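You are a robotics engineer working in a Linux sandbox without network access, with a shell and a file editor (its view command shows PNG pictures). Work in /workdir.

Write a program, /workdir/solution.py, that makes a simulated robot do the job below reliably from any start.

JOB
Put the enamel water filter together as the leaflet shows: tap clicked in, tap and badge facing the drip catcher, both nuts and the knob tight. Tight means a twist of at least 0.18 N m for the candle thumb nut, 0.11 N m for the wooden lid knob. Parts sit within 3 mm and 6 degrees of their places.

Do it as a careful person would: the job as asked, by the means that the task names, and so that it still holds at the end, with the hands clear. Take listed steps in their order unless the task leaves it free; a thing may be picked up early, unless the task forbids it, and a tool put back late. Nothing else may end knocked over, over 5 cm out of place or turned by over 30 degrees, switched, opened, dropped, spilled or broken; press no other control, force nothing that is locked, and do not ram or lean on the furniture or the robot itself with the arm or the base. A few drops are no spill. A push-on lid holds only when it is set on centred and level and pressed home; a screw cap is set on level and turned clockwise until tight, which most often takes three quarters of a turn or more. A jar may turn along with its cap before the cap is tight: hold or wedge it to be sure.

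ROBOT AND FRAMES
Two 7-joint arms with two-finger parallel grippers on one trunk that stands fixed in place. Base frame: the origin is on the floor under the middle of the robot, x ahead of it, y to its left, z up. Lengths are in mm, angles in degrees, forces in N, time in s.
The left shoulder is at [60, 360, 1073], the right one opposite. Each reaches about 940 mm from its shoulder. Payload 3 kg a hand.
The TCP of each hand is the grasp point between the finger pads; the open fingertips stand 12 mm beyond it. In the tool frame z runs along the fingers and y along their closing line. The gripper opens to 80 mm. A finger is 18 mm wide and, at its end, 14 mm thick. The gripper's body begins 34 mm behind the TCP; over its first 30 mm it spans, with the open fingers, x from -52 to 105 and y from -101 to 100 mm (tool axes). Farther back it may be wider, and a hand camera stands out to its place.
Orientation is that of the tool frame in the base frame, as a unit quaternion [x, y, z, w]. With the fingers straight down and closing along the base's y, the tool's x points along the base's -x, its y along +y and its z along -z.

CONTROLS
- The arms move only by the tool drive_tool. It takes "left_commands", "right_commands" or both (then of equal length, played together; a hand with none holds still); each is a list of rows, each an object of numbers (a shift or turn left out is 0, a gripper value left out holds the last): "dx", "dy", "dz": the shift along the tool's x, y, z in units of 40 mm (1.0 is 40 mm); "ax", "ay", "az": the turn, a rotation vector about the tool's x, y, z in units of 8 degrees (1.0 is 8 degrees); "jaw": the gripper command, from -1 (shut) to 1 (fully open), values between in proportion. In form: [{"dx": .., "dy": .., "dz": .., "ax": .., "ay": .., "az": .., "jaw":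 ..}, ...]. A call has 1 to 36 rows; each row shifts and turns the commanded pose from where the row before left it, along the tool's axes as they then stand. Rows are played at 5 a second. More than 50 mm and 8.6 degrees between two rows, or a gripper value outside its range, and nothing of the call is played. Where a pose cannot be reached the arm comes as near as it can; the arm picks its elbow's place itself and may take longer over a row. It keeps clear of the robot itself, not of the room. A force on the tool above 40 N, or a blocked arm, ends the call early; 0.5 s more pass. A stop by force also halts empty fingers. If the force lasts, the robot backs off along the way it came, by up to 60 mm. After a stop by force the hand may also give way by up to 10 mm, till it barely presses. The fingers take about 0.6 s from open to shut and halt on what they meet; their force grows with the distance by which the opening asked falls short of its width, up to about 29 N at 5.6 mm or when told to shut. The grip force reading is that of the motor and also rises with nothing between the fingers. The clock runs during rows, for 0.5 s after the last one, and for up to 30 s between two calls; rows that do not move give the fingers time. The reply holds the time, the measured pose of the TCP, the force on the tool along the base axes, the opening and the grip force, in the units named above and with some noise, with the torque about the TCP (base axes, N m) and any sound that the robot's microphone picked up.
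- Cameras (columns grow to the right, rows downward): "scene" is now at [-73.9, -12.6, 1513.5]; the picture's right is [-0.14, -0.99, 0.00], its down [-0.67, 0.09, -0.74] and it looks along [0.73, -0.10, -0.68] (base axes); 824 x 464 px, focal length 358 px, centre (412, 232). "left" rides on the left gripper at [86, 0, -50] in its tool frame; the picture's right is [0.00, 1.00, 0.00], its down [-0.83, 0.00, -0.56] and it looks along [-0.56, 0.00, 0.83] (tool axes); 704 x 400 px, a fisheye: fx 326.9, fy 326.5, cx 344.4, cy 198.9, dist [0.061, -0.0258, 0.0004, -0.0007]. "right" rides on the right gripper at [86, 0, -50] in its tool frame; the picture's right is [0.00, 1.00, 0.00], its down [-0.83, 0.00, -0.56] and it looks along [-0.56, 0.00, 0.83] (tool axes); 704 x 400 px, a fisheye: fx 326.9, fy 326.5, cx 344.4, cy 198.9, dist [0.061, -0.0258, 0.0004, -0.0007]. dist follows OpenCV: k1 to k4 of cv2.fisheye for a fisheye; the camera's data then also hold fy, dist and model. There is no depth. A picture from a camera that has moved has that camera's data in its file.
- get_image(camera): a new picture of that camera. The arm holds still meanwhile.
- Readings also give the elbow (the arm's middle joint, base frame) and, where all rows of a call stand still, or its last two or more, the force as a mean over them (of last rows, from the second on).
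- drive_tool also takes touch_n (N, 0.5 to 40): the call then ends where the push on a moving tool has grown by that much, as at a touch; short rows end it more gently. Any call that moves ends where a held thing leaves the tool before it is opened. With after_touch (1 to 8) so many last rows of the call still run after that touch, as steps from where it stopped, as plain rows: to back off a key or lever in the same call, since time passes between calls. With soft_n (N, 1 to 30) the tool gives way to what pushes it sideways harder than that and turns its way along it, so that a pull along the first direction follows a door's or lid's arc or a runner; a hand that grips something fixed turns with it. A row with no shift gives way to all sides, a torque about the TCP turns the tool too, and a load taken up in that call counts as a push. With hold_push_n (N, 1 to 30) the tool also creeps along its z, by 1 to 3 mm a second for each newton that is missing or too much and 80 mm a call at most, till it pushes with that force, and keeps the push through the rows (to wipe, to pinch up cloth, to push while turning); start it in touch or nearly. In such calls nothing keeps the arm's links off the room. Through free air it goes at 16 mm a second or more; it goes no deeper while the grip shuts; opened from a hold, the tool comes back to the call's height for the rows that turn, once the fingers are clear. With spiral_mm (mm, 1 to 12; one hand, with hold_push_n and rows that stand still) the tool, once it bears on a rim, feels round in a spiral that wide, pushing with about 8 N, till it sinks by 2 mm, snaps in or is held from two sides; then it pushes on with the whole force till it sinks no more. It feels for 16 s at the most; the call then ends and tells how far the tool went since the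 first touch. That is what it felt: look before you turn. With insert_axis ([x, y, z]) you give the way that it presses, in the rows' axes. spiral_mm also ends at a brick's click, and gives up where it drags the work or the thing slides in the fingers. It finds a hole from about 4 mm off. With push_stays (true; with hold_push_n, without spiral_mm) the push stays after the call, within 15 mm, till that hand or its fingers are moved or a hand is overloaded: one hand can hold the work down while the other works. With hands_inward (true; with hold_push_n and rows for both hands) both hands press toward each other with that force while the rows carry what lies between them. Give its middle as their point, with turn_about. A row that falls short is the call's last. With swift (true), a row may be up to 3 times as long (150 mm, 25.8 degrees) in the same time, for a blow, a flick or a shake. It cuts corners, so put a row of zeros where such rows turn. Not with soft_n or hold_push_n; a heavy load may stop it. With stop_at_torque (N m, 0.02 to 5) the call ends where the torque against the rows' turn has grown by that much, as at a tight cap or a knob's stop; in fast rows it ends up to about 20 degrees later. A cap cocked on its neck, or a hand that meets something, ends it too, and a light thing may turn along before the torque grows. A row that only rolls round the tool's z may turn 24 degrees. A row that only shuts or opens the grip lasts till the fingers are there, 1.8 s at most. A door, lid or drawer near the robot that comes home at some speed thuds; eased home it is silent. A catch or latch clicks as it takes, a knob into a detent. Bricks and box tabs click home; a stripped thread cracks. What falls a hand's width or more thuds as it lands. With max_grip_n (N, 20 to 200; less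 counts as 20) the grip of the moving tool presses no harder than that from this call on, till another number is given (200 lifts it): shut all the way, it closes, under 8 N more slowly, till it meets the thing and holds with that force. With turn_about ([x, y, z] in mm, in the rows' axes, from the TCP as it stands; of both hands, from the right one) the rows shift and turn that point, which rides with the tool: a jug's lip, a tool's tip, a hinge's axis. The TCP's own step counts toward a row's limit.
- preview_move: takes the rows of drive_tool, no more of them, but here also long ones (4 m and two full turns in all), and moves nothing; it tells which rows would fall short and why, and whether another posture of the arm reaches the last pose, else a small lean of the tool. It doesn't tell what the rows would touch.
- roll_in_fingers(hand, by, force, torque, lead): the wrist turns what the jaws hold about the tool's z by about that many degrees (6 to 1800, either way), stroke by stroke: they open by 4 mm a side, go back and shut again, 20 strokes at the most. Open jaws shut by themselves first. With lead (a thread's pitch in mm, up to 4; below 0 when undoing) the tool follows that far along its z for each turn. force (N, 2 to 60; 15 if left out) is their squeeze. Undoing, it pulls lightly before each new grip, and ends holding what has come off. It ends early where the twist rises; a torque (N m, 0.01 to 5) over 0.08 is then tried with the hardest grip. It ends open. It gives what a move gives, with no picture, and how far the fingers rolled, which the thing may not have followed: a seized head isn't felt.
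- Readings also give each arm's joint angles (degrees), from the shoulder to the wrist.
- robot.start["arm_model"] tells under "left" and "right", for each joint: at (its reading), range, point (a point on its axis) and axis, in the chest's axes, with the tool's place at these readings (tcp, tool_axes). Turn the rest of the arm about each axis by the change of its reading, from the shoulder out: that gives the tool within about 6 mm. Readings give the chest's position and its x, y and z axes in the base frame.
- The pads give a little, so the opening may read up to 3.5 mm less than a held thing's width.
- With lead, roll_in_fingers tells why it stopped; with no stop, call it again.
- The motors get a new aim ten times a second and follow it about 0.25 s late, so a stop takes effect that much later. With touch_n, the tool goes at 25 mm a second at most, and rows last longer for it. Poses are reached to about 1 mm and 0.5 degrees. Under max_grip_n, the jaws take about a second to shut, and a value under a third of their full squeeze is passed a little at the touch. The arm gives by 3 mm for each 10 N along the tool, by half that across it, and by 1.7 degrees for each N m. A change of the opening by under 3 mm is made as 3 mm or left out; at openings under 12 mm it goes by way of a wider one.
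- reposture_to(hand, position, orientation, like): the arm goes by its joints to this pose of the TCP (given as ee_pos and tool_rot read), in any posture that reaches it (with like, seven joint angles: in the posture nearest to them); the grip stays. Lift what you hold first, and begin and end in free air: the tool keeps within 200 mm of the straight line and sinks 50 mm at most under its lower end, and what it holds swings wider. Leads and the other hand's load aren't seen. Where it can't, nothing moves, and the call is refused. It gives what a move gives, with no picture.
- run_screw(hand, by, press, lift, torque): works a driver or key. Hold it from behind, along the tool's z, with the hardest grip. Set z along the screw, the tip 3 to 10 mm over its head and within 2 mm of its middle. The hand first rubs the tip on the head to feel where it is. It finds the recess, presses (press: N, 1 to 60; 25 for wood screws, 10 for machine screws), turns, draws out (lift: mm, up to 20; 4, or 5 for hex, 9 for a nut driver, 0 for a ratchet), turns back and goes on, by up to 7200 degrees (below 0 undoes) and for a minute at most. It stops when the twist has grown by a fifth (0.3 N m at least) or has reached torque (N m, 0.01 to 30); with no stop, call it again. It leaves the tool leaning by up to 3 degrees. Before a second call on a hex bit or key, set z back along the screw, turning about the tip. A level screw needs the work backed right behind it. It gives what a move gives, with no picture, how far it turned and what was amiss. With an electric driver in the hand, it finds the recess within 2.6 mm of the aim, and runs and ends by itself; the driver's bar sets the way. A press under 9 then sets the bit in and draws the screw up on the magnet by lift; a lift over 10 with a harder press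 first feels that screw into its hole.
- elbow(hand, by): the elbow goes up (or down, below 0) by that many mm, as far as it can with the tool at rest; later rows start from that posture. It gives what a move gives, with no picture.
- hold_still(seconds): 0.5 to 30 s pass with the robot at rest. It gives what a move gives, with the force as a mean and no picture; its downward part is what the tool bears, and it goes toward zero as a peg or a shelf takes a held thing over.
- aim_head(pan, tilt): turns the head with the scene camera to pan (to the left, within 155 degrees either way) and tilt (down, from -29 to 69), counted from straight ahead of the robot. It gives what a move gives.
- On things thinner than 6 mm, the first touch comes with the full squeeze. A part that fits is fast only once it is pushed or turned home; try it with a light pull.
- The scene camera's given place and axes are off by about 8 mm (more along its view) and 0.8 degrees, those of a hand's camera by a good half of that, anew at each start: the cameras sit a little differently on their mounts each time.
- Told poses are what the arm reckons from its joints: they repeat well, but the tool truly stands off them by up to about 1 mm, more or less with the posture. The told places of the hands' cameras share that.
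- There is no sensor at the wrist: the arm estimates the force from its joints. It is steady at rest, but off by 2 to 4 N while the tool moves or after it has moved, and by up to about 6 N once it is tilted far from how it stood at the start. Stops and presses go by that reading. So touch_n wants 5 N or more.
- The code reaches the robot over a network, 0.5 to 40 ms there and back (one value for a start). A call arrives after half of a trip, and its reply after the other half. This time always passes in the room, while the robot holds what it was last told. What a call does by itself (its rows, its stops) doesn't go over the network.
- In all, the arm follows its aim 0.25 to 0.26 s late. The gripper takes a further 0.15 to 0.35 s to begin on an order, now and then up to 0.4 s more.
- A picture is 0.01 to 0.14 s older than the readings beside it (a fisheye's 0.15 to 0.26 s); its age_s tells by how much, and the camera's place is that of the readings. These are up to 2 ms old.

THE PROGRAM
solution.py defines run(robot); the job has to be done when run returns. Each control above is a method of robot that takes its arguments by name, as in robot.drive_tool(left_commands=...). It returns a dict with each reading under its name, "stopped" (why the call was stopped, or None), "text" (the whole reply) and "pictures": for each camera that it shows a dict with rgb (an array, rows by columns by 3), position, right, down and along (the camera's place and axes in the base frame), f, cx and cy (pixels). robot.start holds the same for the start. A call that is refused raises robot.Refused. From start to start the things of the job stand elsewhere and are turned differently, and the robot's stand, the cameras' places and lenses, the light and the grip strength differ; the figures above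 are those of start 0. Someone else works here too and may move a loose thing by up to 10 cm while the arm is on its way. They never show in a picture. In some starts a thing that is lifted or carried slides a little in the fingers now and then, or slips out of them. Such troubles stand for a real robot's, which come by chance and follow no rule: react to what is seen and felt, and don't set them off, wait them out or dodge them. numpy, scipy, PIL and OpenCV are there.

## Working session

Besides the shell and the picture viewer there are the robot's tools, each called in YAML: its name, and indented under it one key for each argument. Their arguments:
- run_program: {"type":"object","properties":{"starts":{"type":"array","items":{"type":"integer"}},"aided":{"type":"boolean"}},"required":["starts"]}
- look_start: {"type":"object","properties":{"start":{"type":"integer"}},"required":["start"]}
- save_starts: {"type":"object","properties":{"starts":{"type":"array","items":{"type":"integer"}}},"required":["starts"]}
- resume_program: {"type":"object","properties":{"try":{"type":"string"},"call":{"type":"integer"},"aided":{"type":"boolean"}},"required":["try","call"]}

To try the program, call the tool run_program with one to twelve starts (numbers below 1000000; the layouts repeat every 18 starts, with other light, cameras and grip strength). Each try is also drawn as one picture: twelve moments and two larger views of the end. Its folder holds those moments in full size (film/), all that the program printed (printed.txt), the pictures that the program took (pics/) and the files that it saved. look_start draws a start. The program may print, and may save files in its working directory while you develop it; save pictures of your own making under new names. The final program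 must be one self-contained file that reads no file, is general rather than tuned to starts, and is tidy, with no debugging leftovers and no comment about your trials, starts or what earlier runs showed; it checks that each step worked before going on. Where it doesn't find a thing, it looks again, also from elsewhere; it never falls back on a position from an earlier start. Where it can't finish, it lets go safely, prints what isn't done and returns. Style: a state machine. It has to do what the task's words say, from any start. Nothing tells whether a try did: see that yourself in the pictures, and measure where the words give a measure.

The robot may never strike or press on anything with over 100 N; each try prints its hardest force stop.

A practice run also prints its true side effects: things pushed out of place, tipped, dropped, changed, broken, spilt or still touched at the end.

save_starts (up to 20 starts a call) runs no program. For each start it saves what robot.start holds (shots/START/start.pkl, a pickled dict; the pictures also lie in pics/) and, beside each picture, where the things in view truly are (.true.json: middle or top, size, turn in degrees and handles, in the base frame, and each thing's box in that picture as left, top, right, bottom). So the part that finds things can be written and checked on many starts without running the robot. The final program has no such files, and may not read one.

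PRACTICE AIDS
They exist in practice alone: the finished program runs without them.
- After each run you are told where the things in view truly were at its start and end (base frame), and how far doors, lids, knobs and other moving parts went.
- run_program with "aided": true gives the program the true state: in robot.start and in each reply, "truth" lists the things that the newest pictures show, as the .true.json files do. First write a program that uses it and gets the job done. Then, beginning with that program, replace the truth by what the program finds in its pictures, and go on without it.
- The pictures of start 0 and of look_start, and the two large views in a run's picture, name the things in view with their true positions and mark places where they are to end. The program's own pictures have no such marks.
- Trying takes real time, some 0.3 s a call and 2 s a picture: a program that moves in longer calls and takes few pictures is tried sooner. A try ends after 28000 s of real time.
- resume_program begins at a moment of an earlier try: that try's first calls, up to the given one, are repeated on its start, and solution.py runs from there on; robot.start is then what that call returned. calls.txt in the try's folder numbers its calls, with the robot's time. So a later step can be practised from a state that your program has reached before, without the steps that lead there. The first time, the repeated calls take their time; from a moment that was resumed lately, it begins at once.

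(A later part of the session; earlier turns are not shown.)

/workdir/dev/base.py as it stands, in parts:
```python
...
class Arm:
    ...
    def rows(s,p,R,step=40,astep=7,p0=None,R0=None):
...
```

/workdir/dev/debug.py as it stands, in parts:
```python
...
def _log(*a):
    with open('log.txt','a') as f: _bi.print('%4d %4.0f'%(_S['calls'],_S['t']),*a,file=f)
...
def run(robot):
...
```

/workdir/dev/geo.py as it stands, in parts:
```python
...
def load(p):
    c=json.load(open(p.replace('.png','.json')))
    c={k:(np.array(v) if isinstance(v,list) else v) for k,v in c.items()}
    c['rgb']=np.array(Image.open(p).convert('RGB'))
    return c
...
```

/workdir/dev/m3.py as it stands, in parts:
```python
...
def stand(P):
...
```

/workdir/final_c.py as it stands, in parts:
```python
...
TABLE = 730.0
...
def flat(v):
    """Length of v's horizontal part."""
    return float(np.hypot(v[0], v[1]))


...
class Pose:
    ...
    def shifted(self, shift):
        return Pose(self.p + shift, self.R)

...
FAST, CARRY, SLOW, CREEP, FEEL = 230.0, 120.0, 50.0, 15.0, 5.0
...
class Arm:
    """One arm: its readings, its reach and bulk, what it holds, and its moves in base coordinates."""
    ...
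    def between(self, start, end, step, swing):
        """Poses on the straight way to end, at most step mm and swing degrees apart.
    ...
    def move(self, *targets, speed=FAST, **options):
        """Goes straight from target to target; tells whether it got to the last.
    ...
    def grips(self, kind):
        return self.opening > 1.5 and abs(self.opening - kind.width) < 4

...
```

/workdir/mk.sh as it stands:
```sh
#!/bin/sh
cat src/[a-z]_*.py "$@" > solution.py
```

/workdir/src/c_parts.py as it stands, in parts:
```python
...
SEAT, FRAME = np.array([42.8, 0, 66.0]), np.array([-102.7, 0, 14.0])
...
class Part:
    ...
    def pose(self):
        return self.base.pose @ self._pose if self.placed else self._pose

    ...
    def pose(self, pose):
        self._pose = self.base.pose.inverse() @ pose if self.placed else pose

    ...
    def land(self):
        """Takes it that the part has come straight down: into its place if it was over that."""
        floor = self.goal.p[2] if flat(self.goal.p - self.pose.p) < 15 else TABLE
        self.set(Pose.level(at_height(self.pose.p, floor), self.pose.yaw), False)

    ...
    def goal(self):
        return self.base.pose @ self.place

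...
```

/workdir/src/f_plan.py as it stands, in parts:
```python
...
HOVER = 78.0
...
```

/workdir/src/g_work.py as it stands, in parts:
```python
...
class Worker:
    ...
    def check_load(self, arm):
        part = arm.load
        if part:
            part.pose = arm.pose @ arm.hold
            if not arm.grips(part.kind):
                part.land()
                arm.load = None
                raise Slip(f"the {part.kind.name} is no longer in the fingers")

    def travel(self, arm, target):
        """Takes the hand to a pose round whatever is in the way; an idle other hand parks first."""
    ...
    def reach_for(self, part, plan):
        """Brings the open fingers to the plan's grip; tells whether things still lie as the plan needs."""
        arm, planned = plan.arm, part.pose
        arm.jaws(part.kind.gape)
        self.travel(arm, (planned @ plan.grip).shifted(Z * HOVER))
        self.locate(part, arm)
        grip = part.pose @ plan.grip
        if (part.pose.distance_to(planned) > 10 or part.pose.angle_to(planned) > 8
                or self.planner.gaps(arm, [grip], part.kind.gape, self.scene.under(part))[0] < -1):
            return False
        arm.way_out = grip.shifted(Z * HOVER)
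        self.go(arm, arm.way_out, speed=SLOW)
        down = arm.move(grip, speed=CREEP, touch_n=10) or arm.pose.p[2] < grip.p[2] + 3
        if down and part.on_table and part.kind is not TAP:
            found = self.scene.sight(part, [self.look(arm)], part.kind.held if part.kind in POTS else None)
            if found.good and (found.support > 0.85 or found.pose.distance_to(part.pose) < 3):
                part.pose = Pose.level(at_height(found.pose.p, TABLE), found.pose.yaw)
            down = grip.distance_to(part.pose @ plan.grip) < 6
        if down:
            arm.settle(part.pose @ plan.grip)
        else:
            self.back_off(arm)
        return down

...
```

```bash
cd /workdir && cat src/f_plan.py && sed -n 195,317p src/b_view.py
```

```text
# ---------------------------------------------------------------- planning

Plan = collections.namedtuple("Plan", "cost arm grip goal")
# The table's edges and the leaflets at its back bound the room for the work.
FRONT_X, SIDE_Y, LEAFLETS_X = 527.0, 520.0, 1005.0
# With the stand at this depth, both hands reach over the whole filter.
STAND_X = 662.0
# From this high over any grip the fingertips clear a standing candle.
HOVER = 78.0


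def spins(pose):
    return [pose @ Pose.level(0 * Z, yaw) for yaw in range(0, 360, 15)]


def dives(way):
    """Whether a way ends with a long descent, before which the elbow can be unwound."""
    return len(way) > 1 and way[-2].p[2] > way[-1].p[2] + 30


class Planner:
    """Chooses ways, grips and places that keep the arms clear of the scene."""

    def __init__(self, scene, arms):
        self.scene, self.arms = scene, arms
        self.immovable = {scene.tap, scene.rest}

    def gaps(self, arm, poses, opening, but=(), loaded=False, since=None):
        """For each pose, how near the arm (with its load, if loaded) comes to anything."""
        spheres = np.array([arm.body(pose, opening, since) for pose in poses])
        gaps = np.minimum(LEAFLETS_X - spheres[..., 0], spheres[..., 2] - TABLE)
        gaps[:, :2 * len(FINGER)] = np.inf
        if loaded:
            cloud = np.array([(pose @ arm.hold)(arm.load.kind.cloud) for pose in poses])
            spheres = np.hstack([spheres, np.pad(cloud, ((0, 0), (0, 0), (0, 1)))])
            gaps = np.hstack([gaps, np.full(cloud.shape[:2], np.inf)])
        centres, radii = spheres[..., :3], spheres[..., 3]
        for part in self.scene.known(*but):
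            near = np.linalg.norm((centres - part.pose.p)[..., :2], axis=-1) < part.kind.radius + radii + 40
            if near.any():
                gaps[near] = np.minimum(gaps[near], part.distance(centres[near]))
        return (gaps - radii).min(1)

    def room(self, points, part):
        """How much of the table is free for a part below these points; tall things take up more of it."""
        below = points * (X + Y) + Z * (TABLE + 10)
        return np.min([other.distance(below) - other.kind.height / 6 for other in self.scene.known(part)], 0)

    def peril(self, points, load):
        """How bad these points are for a load: the higher, the nearer other things or an edge, the worse."""
        height = np.minimum(points[:, 2] - TABLE, 240)
        scatter = 30 + load.kind.radius + height / 3
        room = np.maximum(self.room(points, load), 0)
        edge = np.minimum(points[:, 0] - FRONT_X, SIDE_Y - np.abs(points[:, 1]))
        return height / 90 + np.maximum(scatter - room, 0) / 40 + np.maximum(60 + height / 3 - edge, 0) / 15

    def ways(self, arm, target):
        """Ways to a target over, round or past things; a load may also go low at first."""
        start = arm.aim

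        def exits(pose, z):
            inward = unit(at_height(arm.shoulder - pose.p, 0))
            return [Pose(at_height(pose.p + pull * inward, z), pose.R) for pull in (0, 60, 130)]

        leads = [start.shifted(far * heading(side)) for far in (60, 130, 210, 300) for side in range(0, 360, 30)]
        leads = [lead for lead in leads if arm.load and arm.strain(lead) < 3
                 and self.gaps(arm, [lead], arm.opening, [arm.load], True)[0] > 10]
        low = max(start.p[2], target.p[2])
        yield [target]
        for z in (low, low + 15, *range(int(low) + 40, 1170, 50)):
            for last in exits(target, z):
                for first in exits(start, z):
                    middle = arm.between(first, last, 1e3, 1e3)[0]
                    yield [first, last, target]
                    yield [first, Pose([540, (first.p[1] + last.p[1]) / 2, z], middle.R), last, target]
                for lead in leads:
                    yield [lead, Pose(at_height(lead.p, z), lead.R), last, target]

    def route(self, arm, target):
        """The waypoints of a short, roomy and safe way to the target, or None.

        A way may begin beyond the arm's usual range, which it then enters as soon as it can.
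        """
        start, load = arm.aim, arm.load

        def price(way):
            points = np.array([pose(arm.hold.p) if load else pose.p for pose in (start, *way)])
            passed = np.linspace(points[:-1], points[1:], 7).reshape(-1, 3)
            extra = self.peril(passed, load).reshape(7, -1).mean(0) if load else 0
            return np.sum(np.linalg.norm(np.diff(points, axis=0), axis=1) * (1 + extra))

        first_gap, last_gap = self.gaps(arm, [start, target], arm.opening, [load], bool(load))
        least = min(3.0, first_gap - 0.5, max(last_gap - 0.5, 0))
        best_cost, best = np.inf, None
        for cost, way in sorted(((price(way), way) for way in self.ways(arm, target)), key=lambda each: each[0]):
            if cost > best_cost:
                break
            legs = [arm.between(a, b, 20, 10) for a, b in zip([start, *way], way)]
            strains = [arm.strain(pose) for pose in sum(legs, [start])]
            within = list(itertools.dropwhile(np.isinf, strains))
            cost += 30 * max(within, default=np.inf) + 200 * (len(strains) - len(within))
            fresh = [start] * (len(way) - 1) + [way[-2] if dives(way) else start]
            for leg, since in zip(legs, fresh):
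                if cost < best_cost:
                    gaps = self.gaps(arm, leg, arm.opening, [load], bool(load), since)
                    cost += 4 * np.maximum(30 - gaps, 0).sum() if gaps.min() > least else np.inf
            if cost < best_cost:
                best_cost, best = cost, way
        return best

    def effort(self, arm, pose, rise, opening, but):
        """How awkward it is to come down by rise to a pose: 0 at best, inf if it cannot be done."""
        strain = max(arm.strain(pose, 4), arm.strain(pose.shifted(Z * rise), 4))
        if strain == np.inf:
            return strain
        gap = self.gaps(arm, [pose.shifted(Z * rise * s) for s in (0, 0.3, 0.65, 1)], opening, but).min()
        lean = np.linalg.norm(hand_angles(pose)[1])
        return strain + 20 / gap + lean / 20 if gap > 1.5 else np.inf

    def transfer(self, part, goals, hover_z, grips=None, arms=None, start=None):
        """The easiest Plan that takes the part (from start) to one of the goals (cost, pose), or None."""
        kind, start = part.kind, start or part.pose
        picks = [(self.effort(arm, start @ grip, HOVER, kind.gape, self.scene.under(part)), arm, grip)
                 for arm in arms or self.arms for grip in grips or kind.grips]
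        best, efforts = Plan(np.inf, None, None, None), {}
        for cost, arm, grip in sorted(picks, key=lambda pick: pick[0]):
            for extra, goal in goals:
                if cost + extra < best.cost:
                    pose = goal @ grip
                    key = (arm, *np.round(pose.p, 1), *np.round(pose.R.ravel(), 2))
                    if key not in efforts:
                        efforts[key] = self.effort(arm, pose, hover_z - goal.p[2], kind.width + 12, (part,))
                    if cost + extra + efforts[key] < best.cost:
                        best = Plan(cost + extra + efforts[key], arm, grip, goal)
        return best if best.arm else None

    def sweep(self, target):
        """The poses that the stand passes on its way to a target."""
        start = self.scene.stand.pose
        return [Pose.level(start.p + s * (target.p - start.p), start.yaw + s * wrap(target.yaw - start.yaw))
                for s in np.linspace(0.2, 1, 5)]

    def can_take(self, part, limit=np.inf):
        """Whether some hand gets at a part with less than that effort."""
        return any(self.effort(arm, part.pose @ grip, HOVER, part.kind.gape, self.scene.under(part)) < limit
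                   for grip in part.kind.grips for arm in self.arms)

    def shut_in(self, part, target):
        """Whether the filter, standing at the target and built up to this part, keeps the hands from it."""
        if part.kind is REST or part.gap(STAND, target) > 130:
            return False
        future = self.scene.copy()
        future.stand.pose = target
        for pot in (future.tank, future.chamber)[:{CATCHER: 0, TANK: 0, TAP: 1, CHAMBER: 1}.get(part.kind, 2)]:
            pot.set(pot.goal, True)
        return not Planner(future, self.arms).can_take(future.parts[self.scene.parts.index(part)], 6)

    def in_way(self, target):
        """The loose parts that the stand would hit on its way to a target, or shut in there."""
        stand = self.scene.stand

        def hit(part):
            least = min(14, part.gap(STAND, stand.pose) - 1)
            return any(part.gap(STAND, pose) < least for pose in self.sweep(target))

        return [part for part in self.scene.known(stand)
                if hit(part) or (self.shut_in(part, target) and self.can_take(part))]

    def stand_target(self):
        """Where both hands reach all of the filter, with the fewest parts to be moved aside."""
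        scene = self.scene
        side = 0.2 * np.mean([part.pose.p[1] for part in scene.known() if part.kind.radius < 30])
        burdens, cornered = {LID: 5, TANK: 5, CHAMBER: 5, CANDLE: 2}, not self.can_take(scene.catcher)
        best_cost, best = np.inf, None
        for cost, y, yaw in sorted((((y - side) / 45) ** 2 + abs(yaw) / 15, y, yaw)
                                   for y in range(-140, 141, 10) for yaw in (-6, 0, 6)):
            if cost < best_cost:
                target = Pose.level([STAND_X, y, TABLE], yaw)
                for part in self.in_way(target):
                    cost += 100 if part in self.immovable else burdens.get(part.kind, 1)
                cost += 50 * (cornered and self.shut_in(scene.catcher, target))
                if cost < best_cost:
                    best_cost, best = cost, target
        return best

    def spots(self, part, target, arms, count=4):
        """Goals (cost, pose) at count spots for each arm: on the bare table and off the stand's way."""
        scene, kind = self.scene, part.kind
        cells = GRID[::6, ::6].reshape(-1, 3)
        room = CELL * ndimage.distance_transform_edt(np.pad(scene.bare, 1))[1:-1:6, 1:-1:6].ravel() + 20
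        room = np.minimum(room, self.room(cells, part))
        for pose in self.sweep(target):
            room = np.minimum(room, STAND.distance(pose, cells + Z * 10))
        room = np.minimum(room, np.linalg.norm((cells - target(SEAT))[:, :2], axis=1) - 130) - kind.radius
        costs = 80 / np.clip(room, 1, 80) + np.linalg.norm(cells - part.pose.p, axis=1) / 400
        costs += np.maximum(FRONT_X + 110 - cells[:, 0], 0) / 40
        goals = []
        for arm in arms:
            span = np.linalg.norm((cells - arm.shoulder)[:, :2], axis=1)
            usable = (room > 20) & (span > 520) & (span < 740) & (np.abs(cells[:, 1]) < 550 - kind.radius)
            for _ in range(count):
                if usable.any():
                    k = np.where(usable, costs, np.inf).argmin()
                    goals += [(costs[k], pose) for pose in spins(Pose.level(cells[k], part.pose.yaw))]
                    usable &= np.linalg.norm(cells - cells[k], axis=1) > 50
        return goals
                a[axis] = b[axis] = ends[side, axis]
            normals = [np.eye(3)[axis] * (2 * side - 1) for axis, side in faces]
            self._add(*self._line(a, b, step), *normals, fillet, channel, True)
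        return self

    def join(self, other, pose=Pose([0, 0, 0])):
        rows = other.rows.copy()
        rows[:, :12] = (rows[:, :12].reshape(-1, 3) @ pose.R.T).reshape(-1, 12)
        rows[:, :3] += pose.p
        self.rows = np.vstack([self.rows, rows])
        return self

    def contour(self, eye):
        """Points, outward normals and channels of the edges as seen from eye (own frame)."""
        points, tangents, first, second = (self.rows[:, k:k + 3] for k in (0, 3, 6, 9))
        fillet, channel, outline = self.rows[:, 12], self.rows[:, 13], self.rows[:, 14] > 0
        sight = unit(eye - points)
        a, b = dot(first, sight), dot(second, sight)
        shown = np.where(outline, a * b < 0, (a > 0.12) | ~first.any(1))
        normals = unit(np.cross(tangents, sight))
        hint = np.where(outline[:, None], first + second, second)
        normals *= np.where(dot(normals, hint) < 0, -1, 1)[:, None]
        across = np.cross(tangents, normals)
        lean = fillet / np.maximum(np.abs(dot(across, eye - points)), fillet + 1e-6)
        across *= np.sign(dot(across, sight))[:, None]
        touch = normals * np.sqrt(1 - lean ** 2)[:, None] + across * lean[:, None]
        points = points + touch * fillet[:, None]
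        return points[shown], normals[shown], channel[shown].astype(int)


class Match:
    """The edges of a shape found in one view, each within reach pixels of its model point.

    Where the shape is nearer than the fingers, pixels count as they would at the fingers.
    """

    def __init__(self, shape, pose, view, reach, screens=()):
        points, normals, channel = shape.contour(pose.inverse()(view.pose.p))
        if pose is not view.tool:
            seen = view.sees(pose(points), [*screens, *shape.screens(pose)])
            points, normals, channel = points[seen], normals[seen], channel[seen]
        self.view, self.expected = view, len(points)
        self.points, self.pixels, self.normals = np.zeros((0, 3)), np.zeros((0, 2)), np.zeros((0, 2))
        if not self.expected:
            return
        pixels = view.project(pose(points))
        along = np.cross(normals @ pose.R.T, unit(pose(points) - view.pose.p))
        tangent = unit(view.project(pose(points) + 0.1 * along) - pixels)
        outward = tangent[:, ::-1] * [1, -1]
        outward *= np.sign(dot(outward, view.project(pose(points + 0.1 * normals)) - pixels))[:, None]
        outward *= np.maximum(100 / np.linalg.norm(pose(points) - view.pose.p, axis=1), 1)[:, None]
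        steps = np.arange(-reach - 2.0, reach + 2.1, 0.5)
        line = pixels[:, None] + steps[None, :, None] * outward[:, None]
        strips = [view.sample(view.rgb, line + s * tangent[:, None]) for s in (-1, 0, 1)]
        colours = np.mean(strips, 0) * view.lens.gains
        fall = -2 * ndimage.gaussian_filter1d(colours, 1.4, axis=1, order=1, mode="nearest")
        strength = np.where((channel == ANY)[:, None], np.linalg.norm(fall, axis=2) / 1.7,
                            dot(fall, CHANNELS[channel][:, None]))
        score = strength * np.exp(-0.5 * (steps / (reach + 1.0)) ** 2)
        peaks = (strength >= np.roll(strength, 1, 1)) & (strength >= np.roll(strength, -1, 1))
        score[~peaks | (np.abs(steps) > reach)] = 0
        best, each = np.clip(score.argmax(1), 1, len(steps) - 2), np.arange(len(points))
        before, peak, after = (strength[each, best + k] for k in (-1, 0, 1))
        offset = steps[best] + 0.25 * (before - after) / np.minimum(before - 2 * peak + after, -1e-6)
        found = (score.max(1) > 0) & (peak > 1.5 + 0.012 * colours.mean((1, 2)))
        self.points, self.normals = points[found], (outward / dot(outward, outward)[:, None])[found]
        self.pixels = (pixels + offset[:, None] * outward)[found]

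    def errors(self, pose):
        return dot(self.view.project(pose(self.points)) - self.pixels, self.normals)

    def slopes(self, pose, about):
        """How the errors change as the shape is nudged: shifted, and turned about a point."""
        points = pose(self.points)
        pixels = self.view.project(points[:, None] + 0.01 * np.vstack([np.zeros(3), np.eye(3)]))
        shift = dot(pixels[:, 1:] - pixels[:, :1], self.normals[:, None]) / 0.01
        return np.hstack([shift, np.radians(np.cross(points - about, shift))])


class Fit:
    """A fitted pose; support is the share of the expected edge points that lie on an edge."""

    def __init__(self, pose, matches):
        self.pose = pose
        self.expected = sum(m.expected for m in matches)
        self.hits = sum(int(np.sum(np.abs(m.errors(pose)) < 1.2)) for m in matches)
        self.support = self.hits / max(self.expected, 1)
        self.merit = self.hits - 0.5 * self.expected

    @property
    def good(self):
        return self.support > 0.6 and self.hits >= 12


def robust_step(slopes, errors, scale, values, spread):
    """One Gauss-Newton step that makes little of errors beyond scale."""
    weighted = slopes / (1 + (errors / scale) ** 2)[:, None]
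    prior = 1 / np.asarray(spread, float) ** 2
    return -np.linalg.solve(weighted.T @ slopes + np.diag(prior), weighted.T @ errors + prior * values)


SLIDE = (50, 50, 0, 0, 0, 0)
SLIDE_TURN = (50, 50, 0, 0, 0, 50)


def fit(shape, pose, views, spread=SLIDE, reaches=(10, 5, 2.5, 2), screens=(), frame=None):
    """Moves pose until the shape's edges lie on those of the views.

    spread tells how far each shift (mm) and turn (degrees) in frame is likely to go; 0 holds it.
    """
    frame = frame or Pose(pose.p)
    free, step, matches = np.flatnonzero(spread), np.zeros(6), []
    for reach in reaches:
        matches = [Match(shape, pose.nudged(step, frame), view, reach, screens) for view in views]
        if sum(len(m.points) for m in matches) < 6:
            break
        for scale in (reach, reach / 2, reach / 4):
            moved = pose.nudged(step, frame)
            slopes = np.vstack([m.slopes(moved, frame(step[:3])) for m in matches])
            slopes = (slopes.reshape(-1, 3) @ frame.R).reshape(-1, 6)[:, free]
            errors = np.concatenate([m.errors(moved) for m in matches])
            step[free] += robust_step(slopes, errors, scale, step[free], np.array(spread)[free])
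    return Fit(pose.nudged(step, frame), matches)
```

```bash
cd /workdir && cat > /tmp/e1.py <<'E'
import sys; sys.path.insert(0,'/workdir/dev'); from sub import sub
sub('src/c_parts.py','''        """Takes it that the part has come straight down: into its place if it was over that."""
        floor = self.goal.p[2] if flat(self.goal.p - self.pose.p) < 15 else TABLE''',
'''        """Takes it that the part has come straight down: onto its base if it was over its place."""
        floor = self.goal.p[2] if flat(self.goal.p - self.pose.p) < self.kind.radius else TABLE''')
sub('src/g_work.py','''                part.land()
                arm.load = None
                raise Slip''','''                part.land()
                arm.load = None
                if not arm.way_out:
                    arm.move(arm.aim.shifted(Z * 45), speed=SLOW)
                raise Slip''')
sub('src/g_work.py','''        self.travel(arm, (planned @ plan.grip).shifted(Z * HOVER))
''','''        self.travel(arm, planned @ plan.grip.shifted(Z * HOVER))
''')
sub('src/g_work.py','''        arm.way_out = grip.shifted(Z * HOVER)
        self.go(arm, arm.way_out, speed=SLOW)''','''        arm.way_out = part.pose @ plan.grip.shifted(Z * HOVER)
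        self.go(arm, arm.way_out, speed=SLOW)''')
E
python3 /tmp/e1.py; cat > dev/x22.py <<'E'
def experiment(job):
    rng=np.random.default_rng(int(abs(job.arms[0].pose.p[0]*7+job.arms[1].pose.p[1]*13)*10)); sc=job.scene
    todo={sc.tank:int(rng.random()<.7),sc.chamber:int(rng.random()<.7),sc.lid:int(rng.random()<.8)}; cut=[None]
    go,play=job.go,Arm.play
    def go_(arm,*targets,**k):
        p=arm.load
        if todo.get(p) and k.get('speed')==CARRY:
            poses=sum([arm.between(a,b,CARRY/5,6)+[b] for a,b in zip([arm.aim,*targets],targets)],[])
            ok=[i for i in range(len(poses)-1) if flat((poses[i]@arm.hold).p-sc.stand.pose(SEAT))<230]
            if ok:
                i=int(rng.choice(ok)); cut[0]=i; todo[p]-=1; q=(poses[i]@arm.hold).p; _log('!! DROP',p.kind.name,'at',q.round(),'off %d'%flat(q-sc.stand.pose(SEAT)))
        return go(arm,*targets,**k)
    def play_(arm,rows,**k):
        if cut[0] is not None:
            i,cut[0]=min(cut[0],len(rows)-1),None
            play(arm,rows[:i+1]+[{'jaw':(arm.load.kind.width+9)/40-1},{},{},{},{'jaw':-1},{},{}],**k)
            if arm.grips(arm.load.kind): _log('!! still held'); return play(arm,rows[i+1:],**k)
            arm.aim=arm.pose; return False
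        return play(arm,rows,**k)
    job.go,Arm.play=go_,play_
    job.fit_tap=job.place_chamber; job.place_seals=job.place_lid; job.fit_knob=job.finish
    ts=sc.take_stock
    def take_stock(views):
        r=ts(views)
        T=job.arms[0].robot.get_image(camera='scene')['truth']
        odd=[(t['name'][-8:],np.round(t['centre']).astype(int).tolist(),t['tilt']) for t in T if t['tilt'] and 'tap' not in t['name']]
        if odd: _log('!! tilted',odd)
        return r
    sc.take_stock=take_stock
    job.run()
E
./mk.sh dev/debug.py dev/x22.py; python3 -c "import solution"
```

```text
(no output)
```

run_program:
  starts: [7020,7021,7022,7023,7024,7025,7026,7027]
  aided: true

```text
start 7020: the program ran to its end; ended at 618 s after 376 calls; force stops 0; side effects: none; picture: runs/091_start7020/film.png
truly, at the start (base frame, mm): oak filter stand middle [812.0, -127.0, 767.0], turned -88.0 degrees; drip catcher middle [629.0, 91.0, 741.0], turned -79.0 degrees; enamel tank middle [853.0, 143.0, 790.0], turned -139.0 degrees; enamel top chamber middle [807.0, -337.0, 790.0], turned -89.0 degrees; candle seal middle [595.0, -37.0, 735.0], turned -99.0 degrees; filter candle middle [656.0, -389.0, 766.0], turned -82.0 degrees; candle seal middle [804.0, -525.0, 735.0], turned 121.0 degrees; filter candle middle [887.0, -560.0, 766.0], turned -118.0 degrees; enamel lid middle [816.0, 416.0, 755.0], turned 157.0 degrees; push-in tap middle [686.0, 185.0, 772.0], turned -109.0 degrees; candle thumb nut middle [608.0, -241.0, 737.0], turned -161.0 degrees; candle thumb nut middle [741.0, -558.0, 737.0], turned -172.0 degrees; wooden lid knob middle [673.0, -605.0, 741.0], turned -35.0 degrees; tap rest middle [679.0, 188.0, 742.0], turned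 -109.0 degrees
truly, at the end (base frame, mm): oak filter stand middle [662.0, -83.0, 767.0], turned -91.0 degrees; drip catcher middle [559.0, -82.0, 755.0], turned -91.0 degrees; enamel tank middle [705.0, -82.0, 856.0], turned -89.0 degrees; enamel top chamber middle [705.0, -81.0, 966.0], turned -89.0 degrees; candle seal middle [651.0, 319.0, 735.0], turned -55.0 degrees; filter candle middle [656.0, -389.0, 766.0], turned -82.0 degrees; candle seal middle [804.0, -525.0, 735.0], turned 121.0 degrees; filter candle middle [887.0, -560.0, 766.0], turned -118.0 degrees; enamel lid middle [705.0, -82.0, 1044.0], turned 128.0 degrees; push-in tap middle [636.0, 173.0, 758.0], turned -17.0 degrees; candle thumb nut middle [608.0, -241.0, 737.0], turned -161.0 degrees; candle thumb nut middle [741.0, -558.0, 737.0], turned -172.0 degrees; wooden lid knob middle [673.0, -605.0, 741.0], turned -35.0 degrees; bean packet middle [728.0, 640.0, 750.0], turned -6.0 degrees
truly, parts that move: yellow mailer right inner wall turns from 90 (shut) to 0 (open) degrees: 0 at the start, 0 to 0 on the way, 0 at the end; yellow mailer right wall top turns from 90 (shut) to 0 (open) degrees: 0 at the start, 0 to 0 on the way, 0 at the end
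138 place_tank: the tank has shifted in the fingers
141 recover: the tank is no longer in the fingers
376 The water filter is put together.

start 7021: the program ran to its end; ended at 1142 s after 783 calls; force stops 0; side effects: none; picture: runs/091_start7021/film.png
truly, at the start (base frame, mm): oak filter stand middle [769.0, 41.0, 767.0], turned -87.0 degrees; drip catcher middle [574.0, 310.0, 741.0], turned -89.0 degrees; enamel tank middle [818.0, 308.0, 790.0], turned -106.0 degrees; enamel top chamber middle [833.0, -172.0, 790.0], turned -92.0 degrees; candle seal middle [583.0, -61.0, 735.0], turned 13.0 degrees; filter candle middle [738.0, -372.0, 766.0], turned -11.0 degrees; candle seal middle [674.0, -234.0, 735.0], turned -14.0 degrees; filter candle middle [627.0, -134.0, 766.0], turned -55.0 degrees; enamel lid middle [745.0, 581.0, 755.0], turned 152.0 degrees; push-in tap middle [615.0, 412.0, 772.0], turned -104.0 degrees; candle thumb nut middle [585.0, 23.0, 737.0], turned -75.0 degrees; candle thumb nut middle [635.0, -373.0, 737.0], turned 100.0 degrees; wooden lid knob middle [866.0, -330.0, 741.0], turned 96.0 degrees; tap rest middle [607.0, 414.0, 742.0], turned -104.0 degrees
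truly, at the end (base frame, mm): oak filter stand middle [663.0, 10.0, 767.0], turned -84.0 degrees; drip catcher middle [559.0, -1.0, 755.0], turned -84.0 degrees; enamel tank middle [705.0, 14.0, 856.0], turned -83.0 degrees; enamel top chamber middle [707.0, 15.0, 966.0], turned -82.0 degrees; candle seal middle [667.0, -475.0, 735.0], turned 101.0 degrees; filter candle middle [738.0, -372.0, 766.0], turned -11.0 degrees; candle seal middle [674.0, -234.0, 735.0], turned -14.0 degrees; filter candle middle [776.0, -257.0, 766.0], turned -55.0 degrees; enamel lid middle [726.0, 202.0, 755.0], turned -116.0 degrees; push-in tap middle [615.0, 412.0, 772.0], turned -104.0 degrees; candle thumb nut middle [648.0, 210.0, 737.0], turned -90.0 degrees; candle thumb nut middle [635.0, -373.0, 737.0], turned 100.0 degrees; wooden lid knob middle [866.0, -330.0, 741.0], turned 96.0 degrees; tap rest middle [607.0, 414.0, 742.0], turned -104.0 degrees
truly, parts that move: yellow mailer right inner wall turns from 90 (shut) to 0 (open) degrees: 0 at the start, 0 to 0 on the way, 0 at the end
197 place_chamber: the top chamber is no longer in the fingers
293 place_lid: the lid is no longer in the fingers
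387 place_lid: the lid is not where it was seen last
501 place_lid: the thumb nut is not where it was seen last
594 place_lid: the thumb nut is not where it was seen last
688 place_lid: the thumb nut is not where it was seen last
782 place_lid: the thumb nut is not where it was seen last
783 Not done: lid, filter candle, filter candle, lid knob, thumb nut, thumb nut, candle seal, candle seal, tap

start 7022: the program ran to its end; ended at 1007 s after 667 calls; force stops 0; side effects: none; picture: runs/091_start7022/film.png
truly, at the start (base frame, mm): oak filter stand middle [791.0, 102.0, 767.0], turned -86.0 degrees; drip catcher middle [563.0, 249.0, 741.0], turned -82.0 degrees; enamel tank middle [886.0, 333.0, 790.0], turned -86.0 degrees; enamel top chamber middle [929.0, -167.0, 790.0], turned -32.0 degrees; candle seal middle [552.0, -81.0, 735.0], turned -156.0 degrees; filter candle middle [931.0, -332.0, 766.0], turned -50.0 degrees; candle seal middle [632.0, -358.0, 735.0], turned -169.0 degrees; filter candle middle [575.0, -230.0, 766.0], turned -107.0 degrees; enamel lid middle [827.0, 582.0, 755.0], turned 94.0 degrees; push-in tap middle [721.0, 326.0, 772.0], turned -127.0 degrees; candle thumb nut middle [591.0, 131.0, 737.0], turned 1.0 degrees; candle thumb nut middle [718.0, -118.0, 737.0], turned 2.0 degrees; wooden lid knob middle [774.0, -216.0, 741.0], turned -166.0 degrees; tap rest middle [714.0, 331.0, 742.0], turned -127.0 degrees
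truly, at the end (base frame, mm): oak filter stand middle [663.0, -30.0, 767.0], turned -87.0 degrees; drip catcher middle [559.0, -35.0, 755.0], turned -88.0 degrees; enamel tank middle [706.0, -29.0, 856.0], turned -85.0 degrees; enamel top chamber middle [706.0, -30.0, 966.0], turned -86.0 degrees; candle seal middle [795.0, -420.0, 735.0], turned -56.0 degrees; filter candle middle [931.0, -332.0, 766.0], turned -50.0 degrees; candle seal middle [632.0, -358.0, 735.0], turned -169.0 degrees; filter candle middle [575.0, -230.0, 766.0], turned -107.0 degrees; enamel lid middle [826.0, 308.0, 754.0], turned -129.0 degrees; push-in tap middle [721.0, 326.0, 772.0], turned -127.0 degrees; candle thumb nut middle [651.0, 445.0, 737.0], turned 1.0 degrees; candle thumb nut middle [741.0, -330.0, 737.0], turned 91.0 degrees; wooden lid knob middle [702.0, -239.0, 741.0], turned -121.0 degrees; tap rest middle [714.0, 331.0, 742.0], turned -127.0 degrees
176 the tank has slid in the fingers and is taken anew
195 place_tank: the tank is no longer in the fingers
282 place_chamber: the top chamber is no longer in the fingers
376 place_lid: the lid is no longer in the fingers
461 place_lid: no hand can take the lid to its place
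492 place_lid: no hand can take the lid to its place
547 place_tank: no hand can take the tank to its place
604 place_lid: no hand can take the lid to its place
635 place_lid: no hand can take the lid to its place
666 place_lid: no hand can take the lid to its place
667 Not done: lid, filter candle, filter candle, lid knob, thumb nut, thumb nut, candle seal, candle seal, tap

start 7023: the program ran to its end; ended at 401 s after 246 calls; force stops 0; side effects: none; picture: runs/091_start7023/film.png
truly, at the start (base frame, mm): oak filter stand middle [749.0, -21.0, 767.0], turned -86.0 degrees; drip catcher middle [644.0, 161.0, 741.0], turned -108.0 degrees; enamel tank middle [867.0, 218.0, 790.0], turned -79.0 degrees; enamel top chamber middle [886.0, -240.0, 790.0], turned -1.0 degrees; candle seal middle [680.0, -347.0, 735.0], turned 58.0 degrees; filter candle middle [733.0, -210.0, 766.0], turned -129.0 degrees; candle seal middle [753.0, -481.0, 735.0], turned 164.0 degrees; filter candle middle [592.0, -249.0, 766.0], turned 36.0 degrees; enamel lid middle [799.0, 433.0, 755.0], turned 178.0 degrees; push-in tap middle [682.0, 292.0, 772.0], turned -95.0 degrees; candle thumb nut middle [619.0, -171.0, 737.0], turned -117.0 degrees; candle thumb nut middle [626.0, -448.0, 737.0], turned 77.0 degrees; wooden lid knob middle [755.0, -311.0, 741.0], turned 12.0 degrees; tap rest middle [674.0, 293.0, 742.0], turned -95.0 degrees
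truly, at the end (base frame, mm): oak filter stand middle [663.0, -18.0, 767.0], turned -89.0 degrees; drip catcher middle [559.0, -19.0, 755.0], turned 90.0 degrees; enamel tank middle [706.0, -19.0, 856.0], turned -89.0 degrees; enamel top chamber middle [706.0, -18.0, 966.0], turned -89.0 degrees; candle seal middle [680.0, -347.0, 735.0], turned 58.0 degrees; filter candle middle [733.0, -210.0, 766.0], turned -129.0 degrees; candle seal middle [753.0, -481.0, 735.0], turned 164.0 degrees; filter candle middle [592.0, -249.0, 766.0], turned 36.0 degrees; enamel lid middle [706.0, -18.0, 1044.0], turned 104.0 degrees; push-in tap middle [682.0, 292.0, 772.0], turned -95.0 degrees; candle thumb nut middle [619.0, -171.0, 737.0], turned -117.0 degrees; candle thumb nut middle [626.0, -448.0, 737.0], turned 77.0 degrees; wooden lid knob middle [755.0, -311.0, 741.0], turned 12.0 degrees; tap rest middle [674.0, 293.0, 742.0], turned -95.0 degrees; bean packet middle [728.0, 740.0, 750.0], turned -6.0 degrees
62 place_catcher: the drip catcher is no longer in the fingers
246 The water filter is put together.

start 7024: the program ran to its end; ended at 491 s after 331 calls; force stops 0; side effects: none; picture: runs/091_start7024/film.png
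truly, at the start (base frame, mm): oak filter stand middle [776.0, -110.0, 767.0], turned -90.0 degrees; drip catcher middle [625.0, 61.0, 741.0], turned 67.0 degrees; enamel tank middle [876.0, 120.0, 790.0], turned -103.0 degrees; enamel top chamber middle [875.0, -346.0, 790.0], turned -160.0 degrees; candle seal middle [596.0, -253.0, 735.0], turned 95.0 degrees; filter candle middle [655.0, -370.0, 766.0], turned -133.0 degrees; candle seal middle [841.0, -493.0, 735.0], turned -144.0 degrees; filter candle middle [691.0, -502.0, 766.0], turned 140.0 degrees; enamel lid middle [722.0, 355.0, 755.0], turned -79.0 degrees; push-in tap middle [607.0, 177.0, 772.0], turned -112.0 degrees; candle thumb nut middle [591.0, -189.0, 737.0], turned 30.0 degrees; candle thumb nut middle [573.0, -468.0, 737.0], turned -126.0 degrees; wooden lid knob middle [613.0, -611.0, 741.0], turned -79.0 degrees; tap rest middle [600.0, 180.0, 742.0], turned -112.0 degrees
truly, at the end (base frame, mm): oak filter stand middle [664.0, -110.0, 767.0], turned -90.0 degrees; drip catcher middle [560.0, -111.0, 755.0], turned 90.0 degrees; enamel tank middle [707.0, -109.0, 856.0], turned -89.0 degrees; enamel top chamber middle [707.0, -109.0, 966.0], turned -91.0 degrees; candle seal middle [596.0, -253.0, 735.0], turned 95.0 degrees; filter candle middle [655.0, -370.0, 766.0], turned -133.0 degrees; candle seal middle [841.0, -493.0, 735.0], turned -144.0 degrees; filter candle middle [691.0, -502.0, 766.0], turned 140.0 degrees; enamel lid middle [722.0, 355.0, 755.0], turned -79.0 degrees; push-in tap middle [607.0, 177.0, 772.0], turned -112.0 degrees; candle thumb nut middle [724.0, -293.0, 737.0], turned -105.0 degrees; candle thumb nut middle [573.0, -468.0, 737.0], turned -126.0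 degrees; wooden lid knob middle [613.0, -611.0, 741.0], turned -79.0 degrees; bean packet middle [728.0, 640.0, 750.0], turned -6.0 degrees
truly, parts that move: yellow mailer right inner wall turns from 90 (shut) to 0 (open) degrees: 0 at the start, 0 to 0 on the way, 0 at the end
160 place_chamber: the top chamber is no longer in the fingers
189 take_stock: there is no free way for the right hand
217 take_stock: there is no free way for the right hand
245 take_stock: there is no free way for the right hand
274 take_stock: there is no free way for the right hand
302 take_stock: there is no free way for the right hand
330 take_stock: there is no free way for the right hand
331 Not done: top chamber, lid, filter candle, filter candle, lid knob, thumb nut, thumb nut, candle seal, candle

start 7025: the program ran to its end; ended at 1065 s after 700 calls; force stops 0; side effects: none; picture: runs/091_start7025/film.png
truly, at the start (base frame, mm): oak filter stand middle [776.0, 90.0, 767.0], turned -90.0 degrees; drip catcher middle [608.0, 270.0, 741.0], turned 20.0 degrees; enamel tank middle [803.0, 307.0, 790.0], turned -92.0 degrees; enamel top chamber middle [889.0, -171.0, 790.0], turned -21.0 degrees; candle seal middle [651.0, -84.0, 735.0], turned -33.0 degrees; filter candle middle [582.0, -45.0, 766.0], turned -119.0 degrees; candle seal middle [583.0, 157.0, 735.0], turned 59.0 degrees; filter candle middle [628.0, -154.0, 766.0], turned -41.0 degrees; enamel lid middle [801.0, 549.0, 755.0], turned -135.0 degrees; push-in tap middle [624.0, 451.0, 772.0], turned -92.0 degrees; candle thumb nut middle [728.0, -194.0, 737.0], turned 9.0 degrees; candle thumb nut middle [617.0, -340.0, 737.0], turned -172.0 degrees; wooden lid knob middle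 [691.0, -311.0, 741.0], turned 60.0 degrees; tap rest middle [616.0, 451.0, 742.0], turned -92.0 degrees
truly, at the end (base frame, mm): oak filter stand middle [664.0, -1.0, 767.0], turned -87.0 degrees; drip catcher middle [560.0, -8.0, 755.0], turned -87.0 degrees; enamel tank middle [684.0, 249.0, 816.0], turned 176.0 degrees; enamel top chamber middle [889.0, -171.0, 790.0], turned -21.0 degrees; candle seal middle [633.0, -257.0, 735.0], turned -32.0 degrees; filter candle middle [795.0, -385.0, 766.0], turned -89.0 degrees; candle seal middle [633.0, -437.0, 735.0], turned -47.0 degrees; filter candle middle [628.0, -154.0, 766.0], turned -41.0 degrees; enamel lid middle [801.0, 549.0, 755.0], turned -135.0 degrees; push-in tap middle [624.0, 451.0, 772.0], turned -92.0 degrees; candle thumb nut middle [728.0, -194.0, 737.0], turned 9.0 degrees; candle thumb nut middle [617.0, -340.0, 737.0], turned -172.0 degrees; wooden lid knob middle [691.0, -311.0, 741.0], turned 60.0 degrees; tap rest middle [616.0, 451.0, 742.0], turned -92.0 degrees
177 place_tank: the tank is no longer in the fingers
282 place_tank: the tank is not where it was seen last
387 place_tank: the tank is not where it was seen last
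491 place_tank: the tank is not where it was seen last
595 place_tank: the tank is not where it was seen last
699 place_tank: the tank is not where it was seen last
700 Not done: tank, top chamber, lid, filter candle, filter candle, lid knob, thumb nut, thumb nut, candle seal, c

start 7026: the program ran to its end; ended at 532 s after 327 calls; force stops 0; side effects: none; picture: runs/091_start7026/film.png
truly, at the start (base frame, mm): oak filter stand middle [740.0, -28.0, 767.0], turned -88.0 degrees; drip catcher middle [601.0, 232.0, 741.0], turned -86.0 degrees; enamel tank middle [865.0, 210.0, 790.0], turned -83.0 degrees; enamel top chamber middle [850.0, -284.0, 790.0], turned -152.0 degrees; candle seal middle [653.0, -296.0, 735.0], turned -96.0 degrees; filter candle middle [587.0, -467.0, 766.0], turned -152.0 degrees; candle seal middle [582.0, -176.0, 735.0], turned -58.0 degrees; filter candle middle [644.0, -238.0, 766.0], turned -172.0 degrees; enamel lid middle [728.0, 513.0, 755.0], turned 140.0 degrees; push-in tap middle [690.0, 333.0, 772.0], turned -59.0 degrees; candle thumb nut middle [573.0, -238.0, 737.0], turned -45.0 degrees; candle thumb nut middle [693.0, -387.0, 737.0], turned -96.0 degrees; wooden lid knob middle [561.0, -66.0, 741.0], turned 89.0 degrees; tap rest middle [684.0, 329.0, 742.0], turned -59.0 degrees
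truly, at the end (base frame, mm): oak filter stand middle [664.0, -36.0, 767.0], turned -89.0 degrees; drip catcher middle [560.0, -38.0, 755.0], turned -89.0 degrees; enamel tank middle [706.0, -34.0, 856.0], turned -89.0 degrees; enamel top chamber middle [706.0, -34.0, 966.0], turned -88.0 degrees; candle seal middle [653.0, -296.0, 735.0], turned -96.0 degrees; filter candle middle [649.0, 194.0, 766.0], turned -32.0 degrees; candle seal middle [582.0, -176.0, 735.0], turned -58.0 degrees; filter candle middle [644.0, -238.0, 766.0], turned -172.0 degrees; enamel lid middle [706.0, -33.0, 1044.0], turned 82.0 degrees; push-in tap middle [690.0, 333.0, 772.0], turned -59.0 degrees; candle thumb nut middle [573.0, -238.0, 737.0], turned -45.0 degrees; candle thumb nut middle [693.0, -394.0, 737.0], turned -99.0 degrees; wooden lid knob middle [778.0, -474.0, 741.0], turned -177.0 degrees; tap rest middle [684.0, 329.0, 742.0], turned -59.0 degrees; bean packet middle [728.0, 740.0, 750.0], turned -6.0 degrees
truly, parts that move: yellow mailer right inner wall turns from 90 (shut) to 0 (open) degrees: 0 at the start, 0 to 0 on the way, 0 at the end
181 place_chamber: the right hand stopped on its way: it fell short
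183 recover: the top chamber is no longer in the fingers
327 The water filter is put together.

start 7027: the program ran to its end; ended at 845 s after 566 calls; force stops 0; side effects: none; picture: runs/091_start7027/film.png
truly, at the start (base frame, mm): oak filter stand middle [820.0, 33.0, 767.0], turned -94.0 degrees; drip catcher middle [687.0, 280.0, 741.0], turned -136.0 degrees; enamel tank middle [839.0, 280.0, 790.0], turned -91.0 degrees; enamel top chamber middle [816.0, -210.0, 790.0], turned -87.0 degrees; candle seal middle [571.0, -114.0, 735.0], turned 109.0 degrees; filter candle middle [654.0, -122.0, 766.0], turned -153.0 degrees; candle seal middle [854.0, -342.0, 735.0], turned -156.0 degrees; filter candle middle [648.0, -346.0, 766.0], turned 51.0 degrees; enamel lid middle [824.0, 542.0, 755.0], turned -45.0 degrees; push-in tap middle [695.0, 371.0, 772.0], turned -81.0 degrees; candle thumb nut middle [628.0, 8.0, 737.0], turned -14.0 degrees; candle thumb nut middle [648.0, -280.0, 737.0], turned -67.0 degrees; wooden lid knob middle [665.0, -412.0, 741.0], turned 74.0 degrees; tap rest middle [687.0, 370.0, 742.0], turned -81.0 degrees
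truly, at the end (base frame, mm): oak filter stand middle [664.0, 21.0, 767.0], turned -90.0 degrees; drip catcher middle [560.0, 20.0, 755.0], turned -90.0 degrees; enamel tank middle [707.0, 21.0, 856.0], turned -88.0 degrees; enamel top chamber middle [708.0, 22.0, 966.0], turned -88.0 degrees; candle seal middle [668.0, -185.0, 735.0], turned 109.0 degrees; filter candle middle [758.0, -275.0, 766.0], turned -123.0 degrees; candle seal middle [854.0, -342.0, 735.0], turned -156.0 degrees; filter candle middle [648.0, -346.0, 766.0], turned 51.0 degrees; enamel lid middle [845.0, 261.0, 754.0], turned 78.0 degrees; push-in tap middle [695.0, 371.0, 772.0], turned -81.0 degrees; candle thumb nut middle [777.0, -420.0, 737.0], turned -40.0 degrees; candle thumb nut middle [648.0, -280.0, 737.0], turned -67.0 degrees; wooden lid knob middle [665.0, -412.0, 741.0], turned 74.0 degrees; tap rest middle [687.0, 370.0, 742.0], turned -81.0 degrees
truly, parts that move: yellow mailer right inner wall turns from 90 (shut) to 0 (open) degrees: 0 at the start, 0 to 0 on the way, 0 at the end
123 place_tank: the tank is no longer in the fingers
295 place_lid: the lid is no longer in the fingers
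391 place_lid: the filter candle is no longer in the fingers
471 place_lid: no hand can take the lid to its place
501 place_lid: no hand can take the lid to its place
532 place_lid: no hand can take the lid to its place
565 place_lid: no hand can take the lid to its place
566 Not done: lid, filter candle, filter candle, lid knob, thumb nut, thumb nut, candle seal, candle seal, tap
```

```bash
cd /workdir && for s in 7020 7021 7022 7024; do echo "## $s"; grep -E '!!|STOP|heard|search|stock missing' runs/091_start$s/log.txt | grep -v 'missing \[\]' | cut -c1-170 | head -32; done
```

```text
## 7020
  83  167     search thumb nut False   [ 741.7 -559.3  730. ] tilt 0.0 err [ 0.7 -1.3  0. ]
 117  219 !! DROP tank at [728. -54. 833.] off 37
 118  225 !! still held
 138  244 !! place_tank: the tank has shifted in the fingers
 140  251     STOP stopped in row 16 (left hand): the held thing left the tool; the commanded pose is now the measured one
 141  252 !! recover: the tank is no longer in the fingers
 171  293     search tank True  stray [736.7 128.2 748.3] tilt 12.7 err [ 0.8 -0.3 -0.2] yaw 5.8 tilt 13
 171  293   stock missing ['tap']
 172  293 !! tilted [('mel tank', [746, 120, 807], 13)]
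 201  338   stock missing ['tap']
 202  338 !! tilted [('mel tank', [746, 120, 807], 13)]
 234  386   stock missing ['tap']
 235  386 !! tilted [('mel tank', [746, 120, 807], 13)]
 241  404     search tap False   [687.1 184.8 730. ] tilt 0.0 err [26.1 -5.2  1. ] yaw 8.5
 265  441     search tap False   [687.1 184.8 730. ] tilt 0.0 err [51.1 11.8 14. ] yaw -93.5
 269  446     search tap False   [687.1 184.8 730. ] tilt 0.0 err [51.1 11.8 14. ] yaw -93.5
 300  492     search tap False   [687.1 184.8 730. ] tilt 0.0 err [51.1 11.8 14. ] yaw -93.5
 303  495     search tap False   [687.1 184.8 730. ] tilt 0.0 err [51.1 11.8 14. ] yaw -93.5
 375  614     search tap False   [687.1 184.8 730. ] tilt 0.0 err [51.1 11.8 14. ] yaw -93.5
 376  618 !! The water filter is put together.
## 7021
 195  328 !! DROP top chamber at [ 781. -184.  921.] off 211
 196  333     heard: thud
 197  334 !! place_chamber: the top chamber is no longer in the fingers
 290  466 !! DROP lid at [ 727.  148. 1055.] off 135
 291  475     heard: thud
 293  479 !! place_lid: the lid is no longer in the fingers
 315  505   stock missing ['lid', 'thumb nut']
 316  505 !! tilted [('amel lid', [726, 202, 755], 158)]
 341  542   stock missing ['lid', 'thumb nut']
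 342  542 !! tilted [('amel lid', [726, 202, 755], 158)]
 366  576   stock missing ['lid', 'thumb nut']
 367  576 !! tilted [('amel lid', [726, 202, 755], 158)]
 371  585     search lid False   [726.9 149.2 730. ] tilt 0.0 err [  0.9 -52.8   0.5] tilt 158
 374  588     search lid False   [726.9 149.2 730. ] tilt 0.0 err [  0.9 -52.8   0.5] tilt 158
 380  598     search lid False   [726.9 149.2 730. ] tilt 0.0 err [  0.9 -52.8   0.5] tilt 158
 380  598     search lid False   [726.9 149.2 730. ] tilt 0.0 err [  0.9 -52.8   0.5] tilt 158
 383  601     search lid False   [726.9 149.2 730. ] tilt 0.0 err [  0.9 -52.8   0.5] tilt 158
 383  601     search lid False   [726.9 149.2 730. ] tilt 0.0 err [  0.9 -52.8   0.5] tilt 158
 386  603     search lid False   [726.9 149.2 730. ] tilt 0.0 err [  0.9 -52.8   0.5] tilt 158
 386  603     search lid False   [726.9 149.2 730. ] tilt 0.0 err [  0.9 -52.8   0.5] tilt 158
 387  604 !! place_lid: the lid is not where it was seen last
 410  632   stock missing ['lid', 'thumb nut']
 411  632 !! tilted [('amel lid', [726, 202, 755], 158)]
 436  669   stock missing ['lid', 'thumb nut']
 437  669 !! tilted [('amel lid', [726, 202, 755], 158)]
 460  702     search lid True  stray [700.5  17.6 788.7] tilt 4.3 err [ -24.2 -185.8   59.2] tilt 158
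 460  702   stock missing ['thumb nut']
 461  702 !! tilted [('amel lid', [726, 202, 755], 158)]
 472  721     search thumb nut False   [651.1 209.5 730. ] tilt 0.0 err [ 3.1 -0.5  0. ]
 494  762     search thumb nut False   [651.1 209.5 730. ] tilt 0.0 err [ 3.1 -0.5  0. ]
 494  762     search thumb nut False   [651.1 209.5 730. ] tilt 0.0 err [ 3.1 -0.5  0. ]
 497  764     search thumb nut False   [651.1 209.5 730. ] tilt 0.0 err [ 3.1 -0.5  0. ]
## 7022
 176  312 !! the tank has slid in the fingers and is taken anew
 193  336 !! DROP tank at [706. -30. 833.] off 0
 195  346 !! place_tank: the tank is no longer in the fingers
 280  471 !! DROP top chamber at [ 874. -182.  917.] off 226
 281  472     STOP stopped in row 4 (right hand): the held thing left the tool; the commanded pose is now the measured one
 282  474 !! place_chamber: the top chamber is no longer in the fingers
 373  607 !! DROP lid at [ 753.  126. 1055.] off 162
 374  615     heard: thud
 376  619 !! place_lid: the lid is no longer in the fingers
 398  647   stock missing ['lid']
 399  647 !! tilted [('amel lid', [826, 308, 754], 154)]
 424  681   stock missing ['lid']
 425  681 !! tilted [('amel lid', [826, 308, 754], 154)]
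 453  717     search lid True  stray [704.7 -23.1 789.7] tilt 3.5 err [-121.1 -332.7   61.2] tilt 154
 454  717 !! tilted [('amel lid', [826, 308, 754], 154)]
 461  726 !! place_lid: no hand can take the lid to its place
 485  755 !! tilted [('amel lid', [826, 308, 754], 154)]
 492  763 !! place_lid: no hand can take the lid to its place
 516  792 !! tilted [('amel lid', [826, 308, 754], 154)]
 547  842 !! place_tank: no hand can take the tank to its place
 571  873 !! tilted [('amel lid', [826, 308, 754], 154)]
 604  927 !! place_lid: no hand can take the lid to its place
 628  958 !! tilted [('amel lid', [826, 308, 754], 154)]
 635  965 !! place_lid: no hand can take the lid to its place
 659  994 !! tilted [('amel lid', [826, 308, 754], 154)]
 666 1002 !! place_lid: no hand can take the lid to its place
 667 1007 !! Not done: lid, filter candle, filter candle, lid knob, thumb nut, thumb nut, candle seal, candle seal, tap
## 7024
  83  165     search candle seal False   [ 596.5 -253.6  730. ] tilt 0.0 err [ 0.5 -0.6  0. ]
  98  181     search thumb nut False   [ 723.6 -294.1  730. ] tilt 0.0 err [-0.4 -1.1  0. ]
 158  272 !! DROP top chamber at [ 706. -111.  945.] off 0
 160  282 !! place_chamber: the top chamber is no longer in the fingers
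 189  318 !! take_stock: there is no free way for the right hand
 217  352 !! take_stock: there is no free way for the right hand
 245  386 !! take_stock: there is no free way for the right hand
 274  420 !! take_stock: there is no free way for the right hand
 302  454 !! take_stock: there is no free way for the right hand
 330  488 !! take_stock: there is no free way for the right hand
 331  491 !! Not done: top chamber, lid, filter candle, filter candle, lid knob, thumb nut, thumb nut, candle seal, candle seal, tap
```

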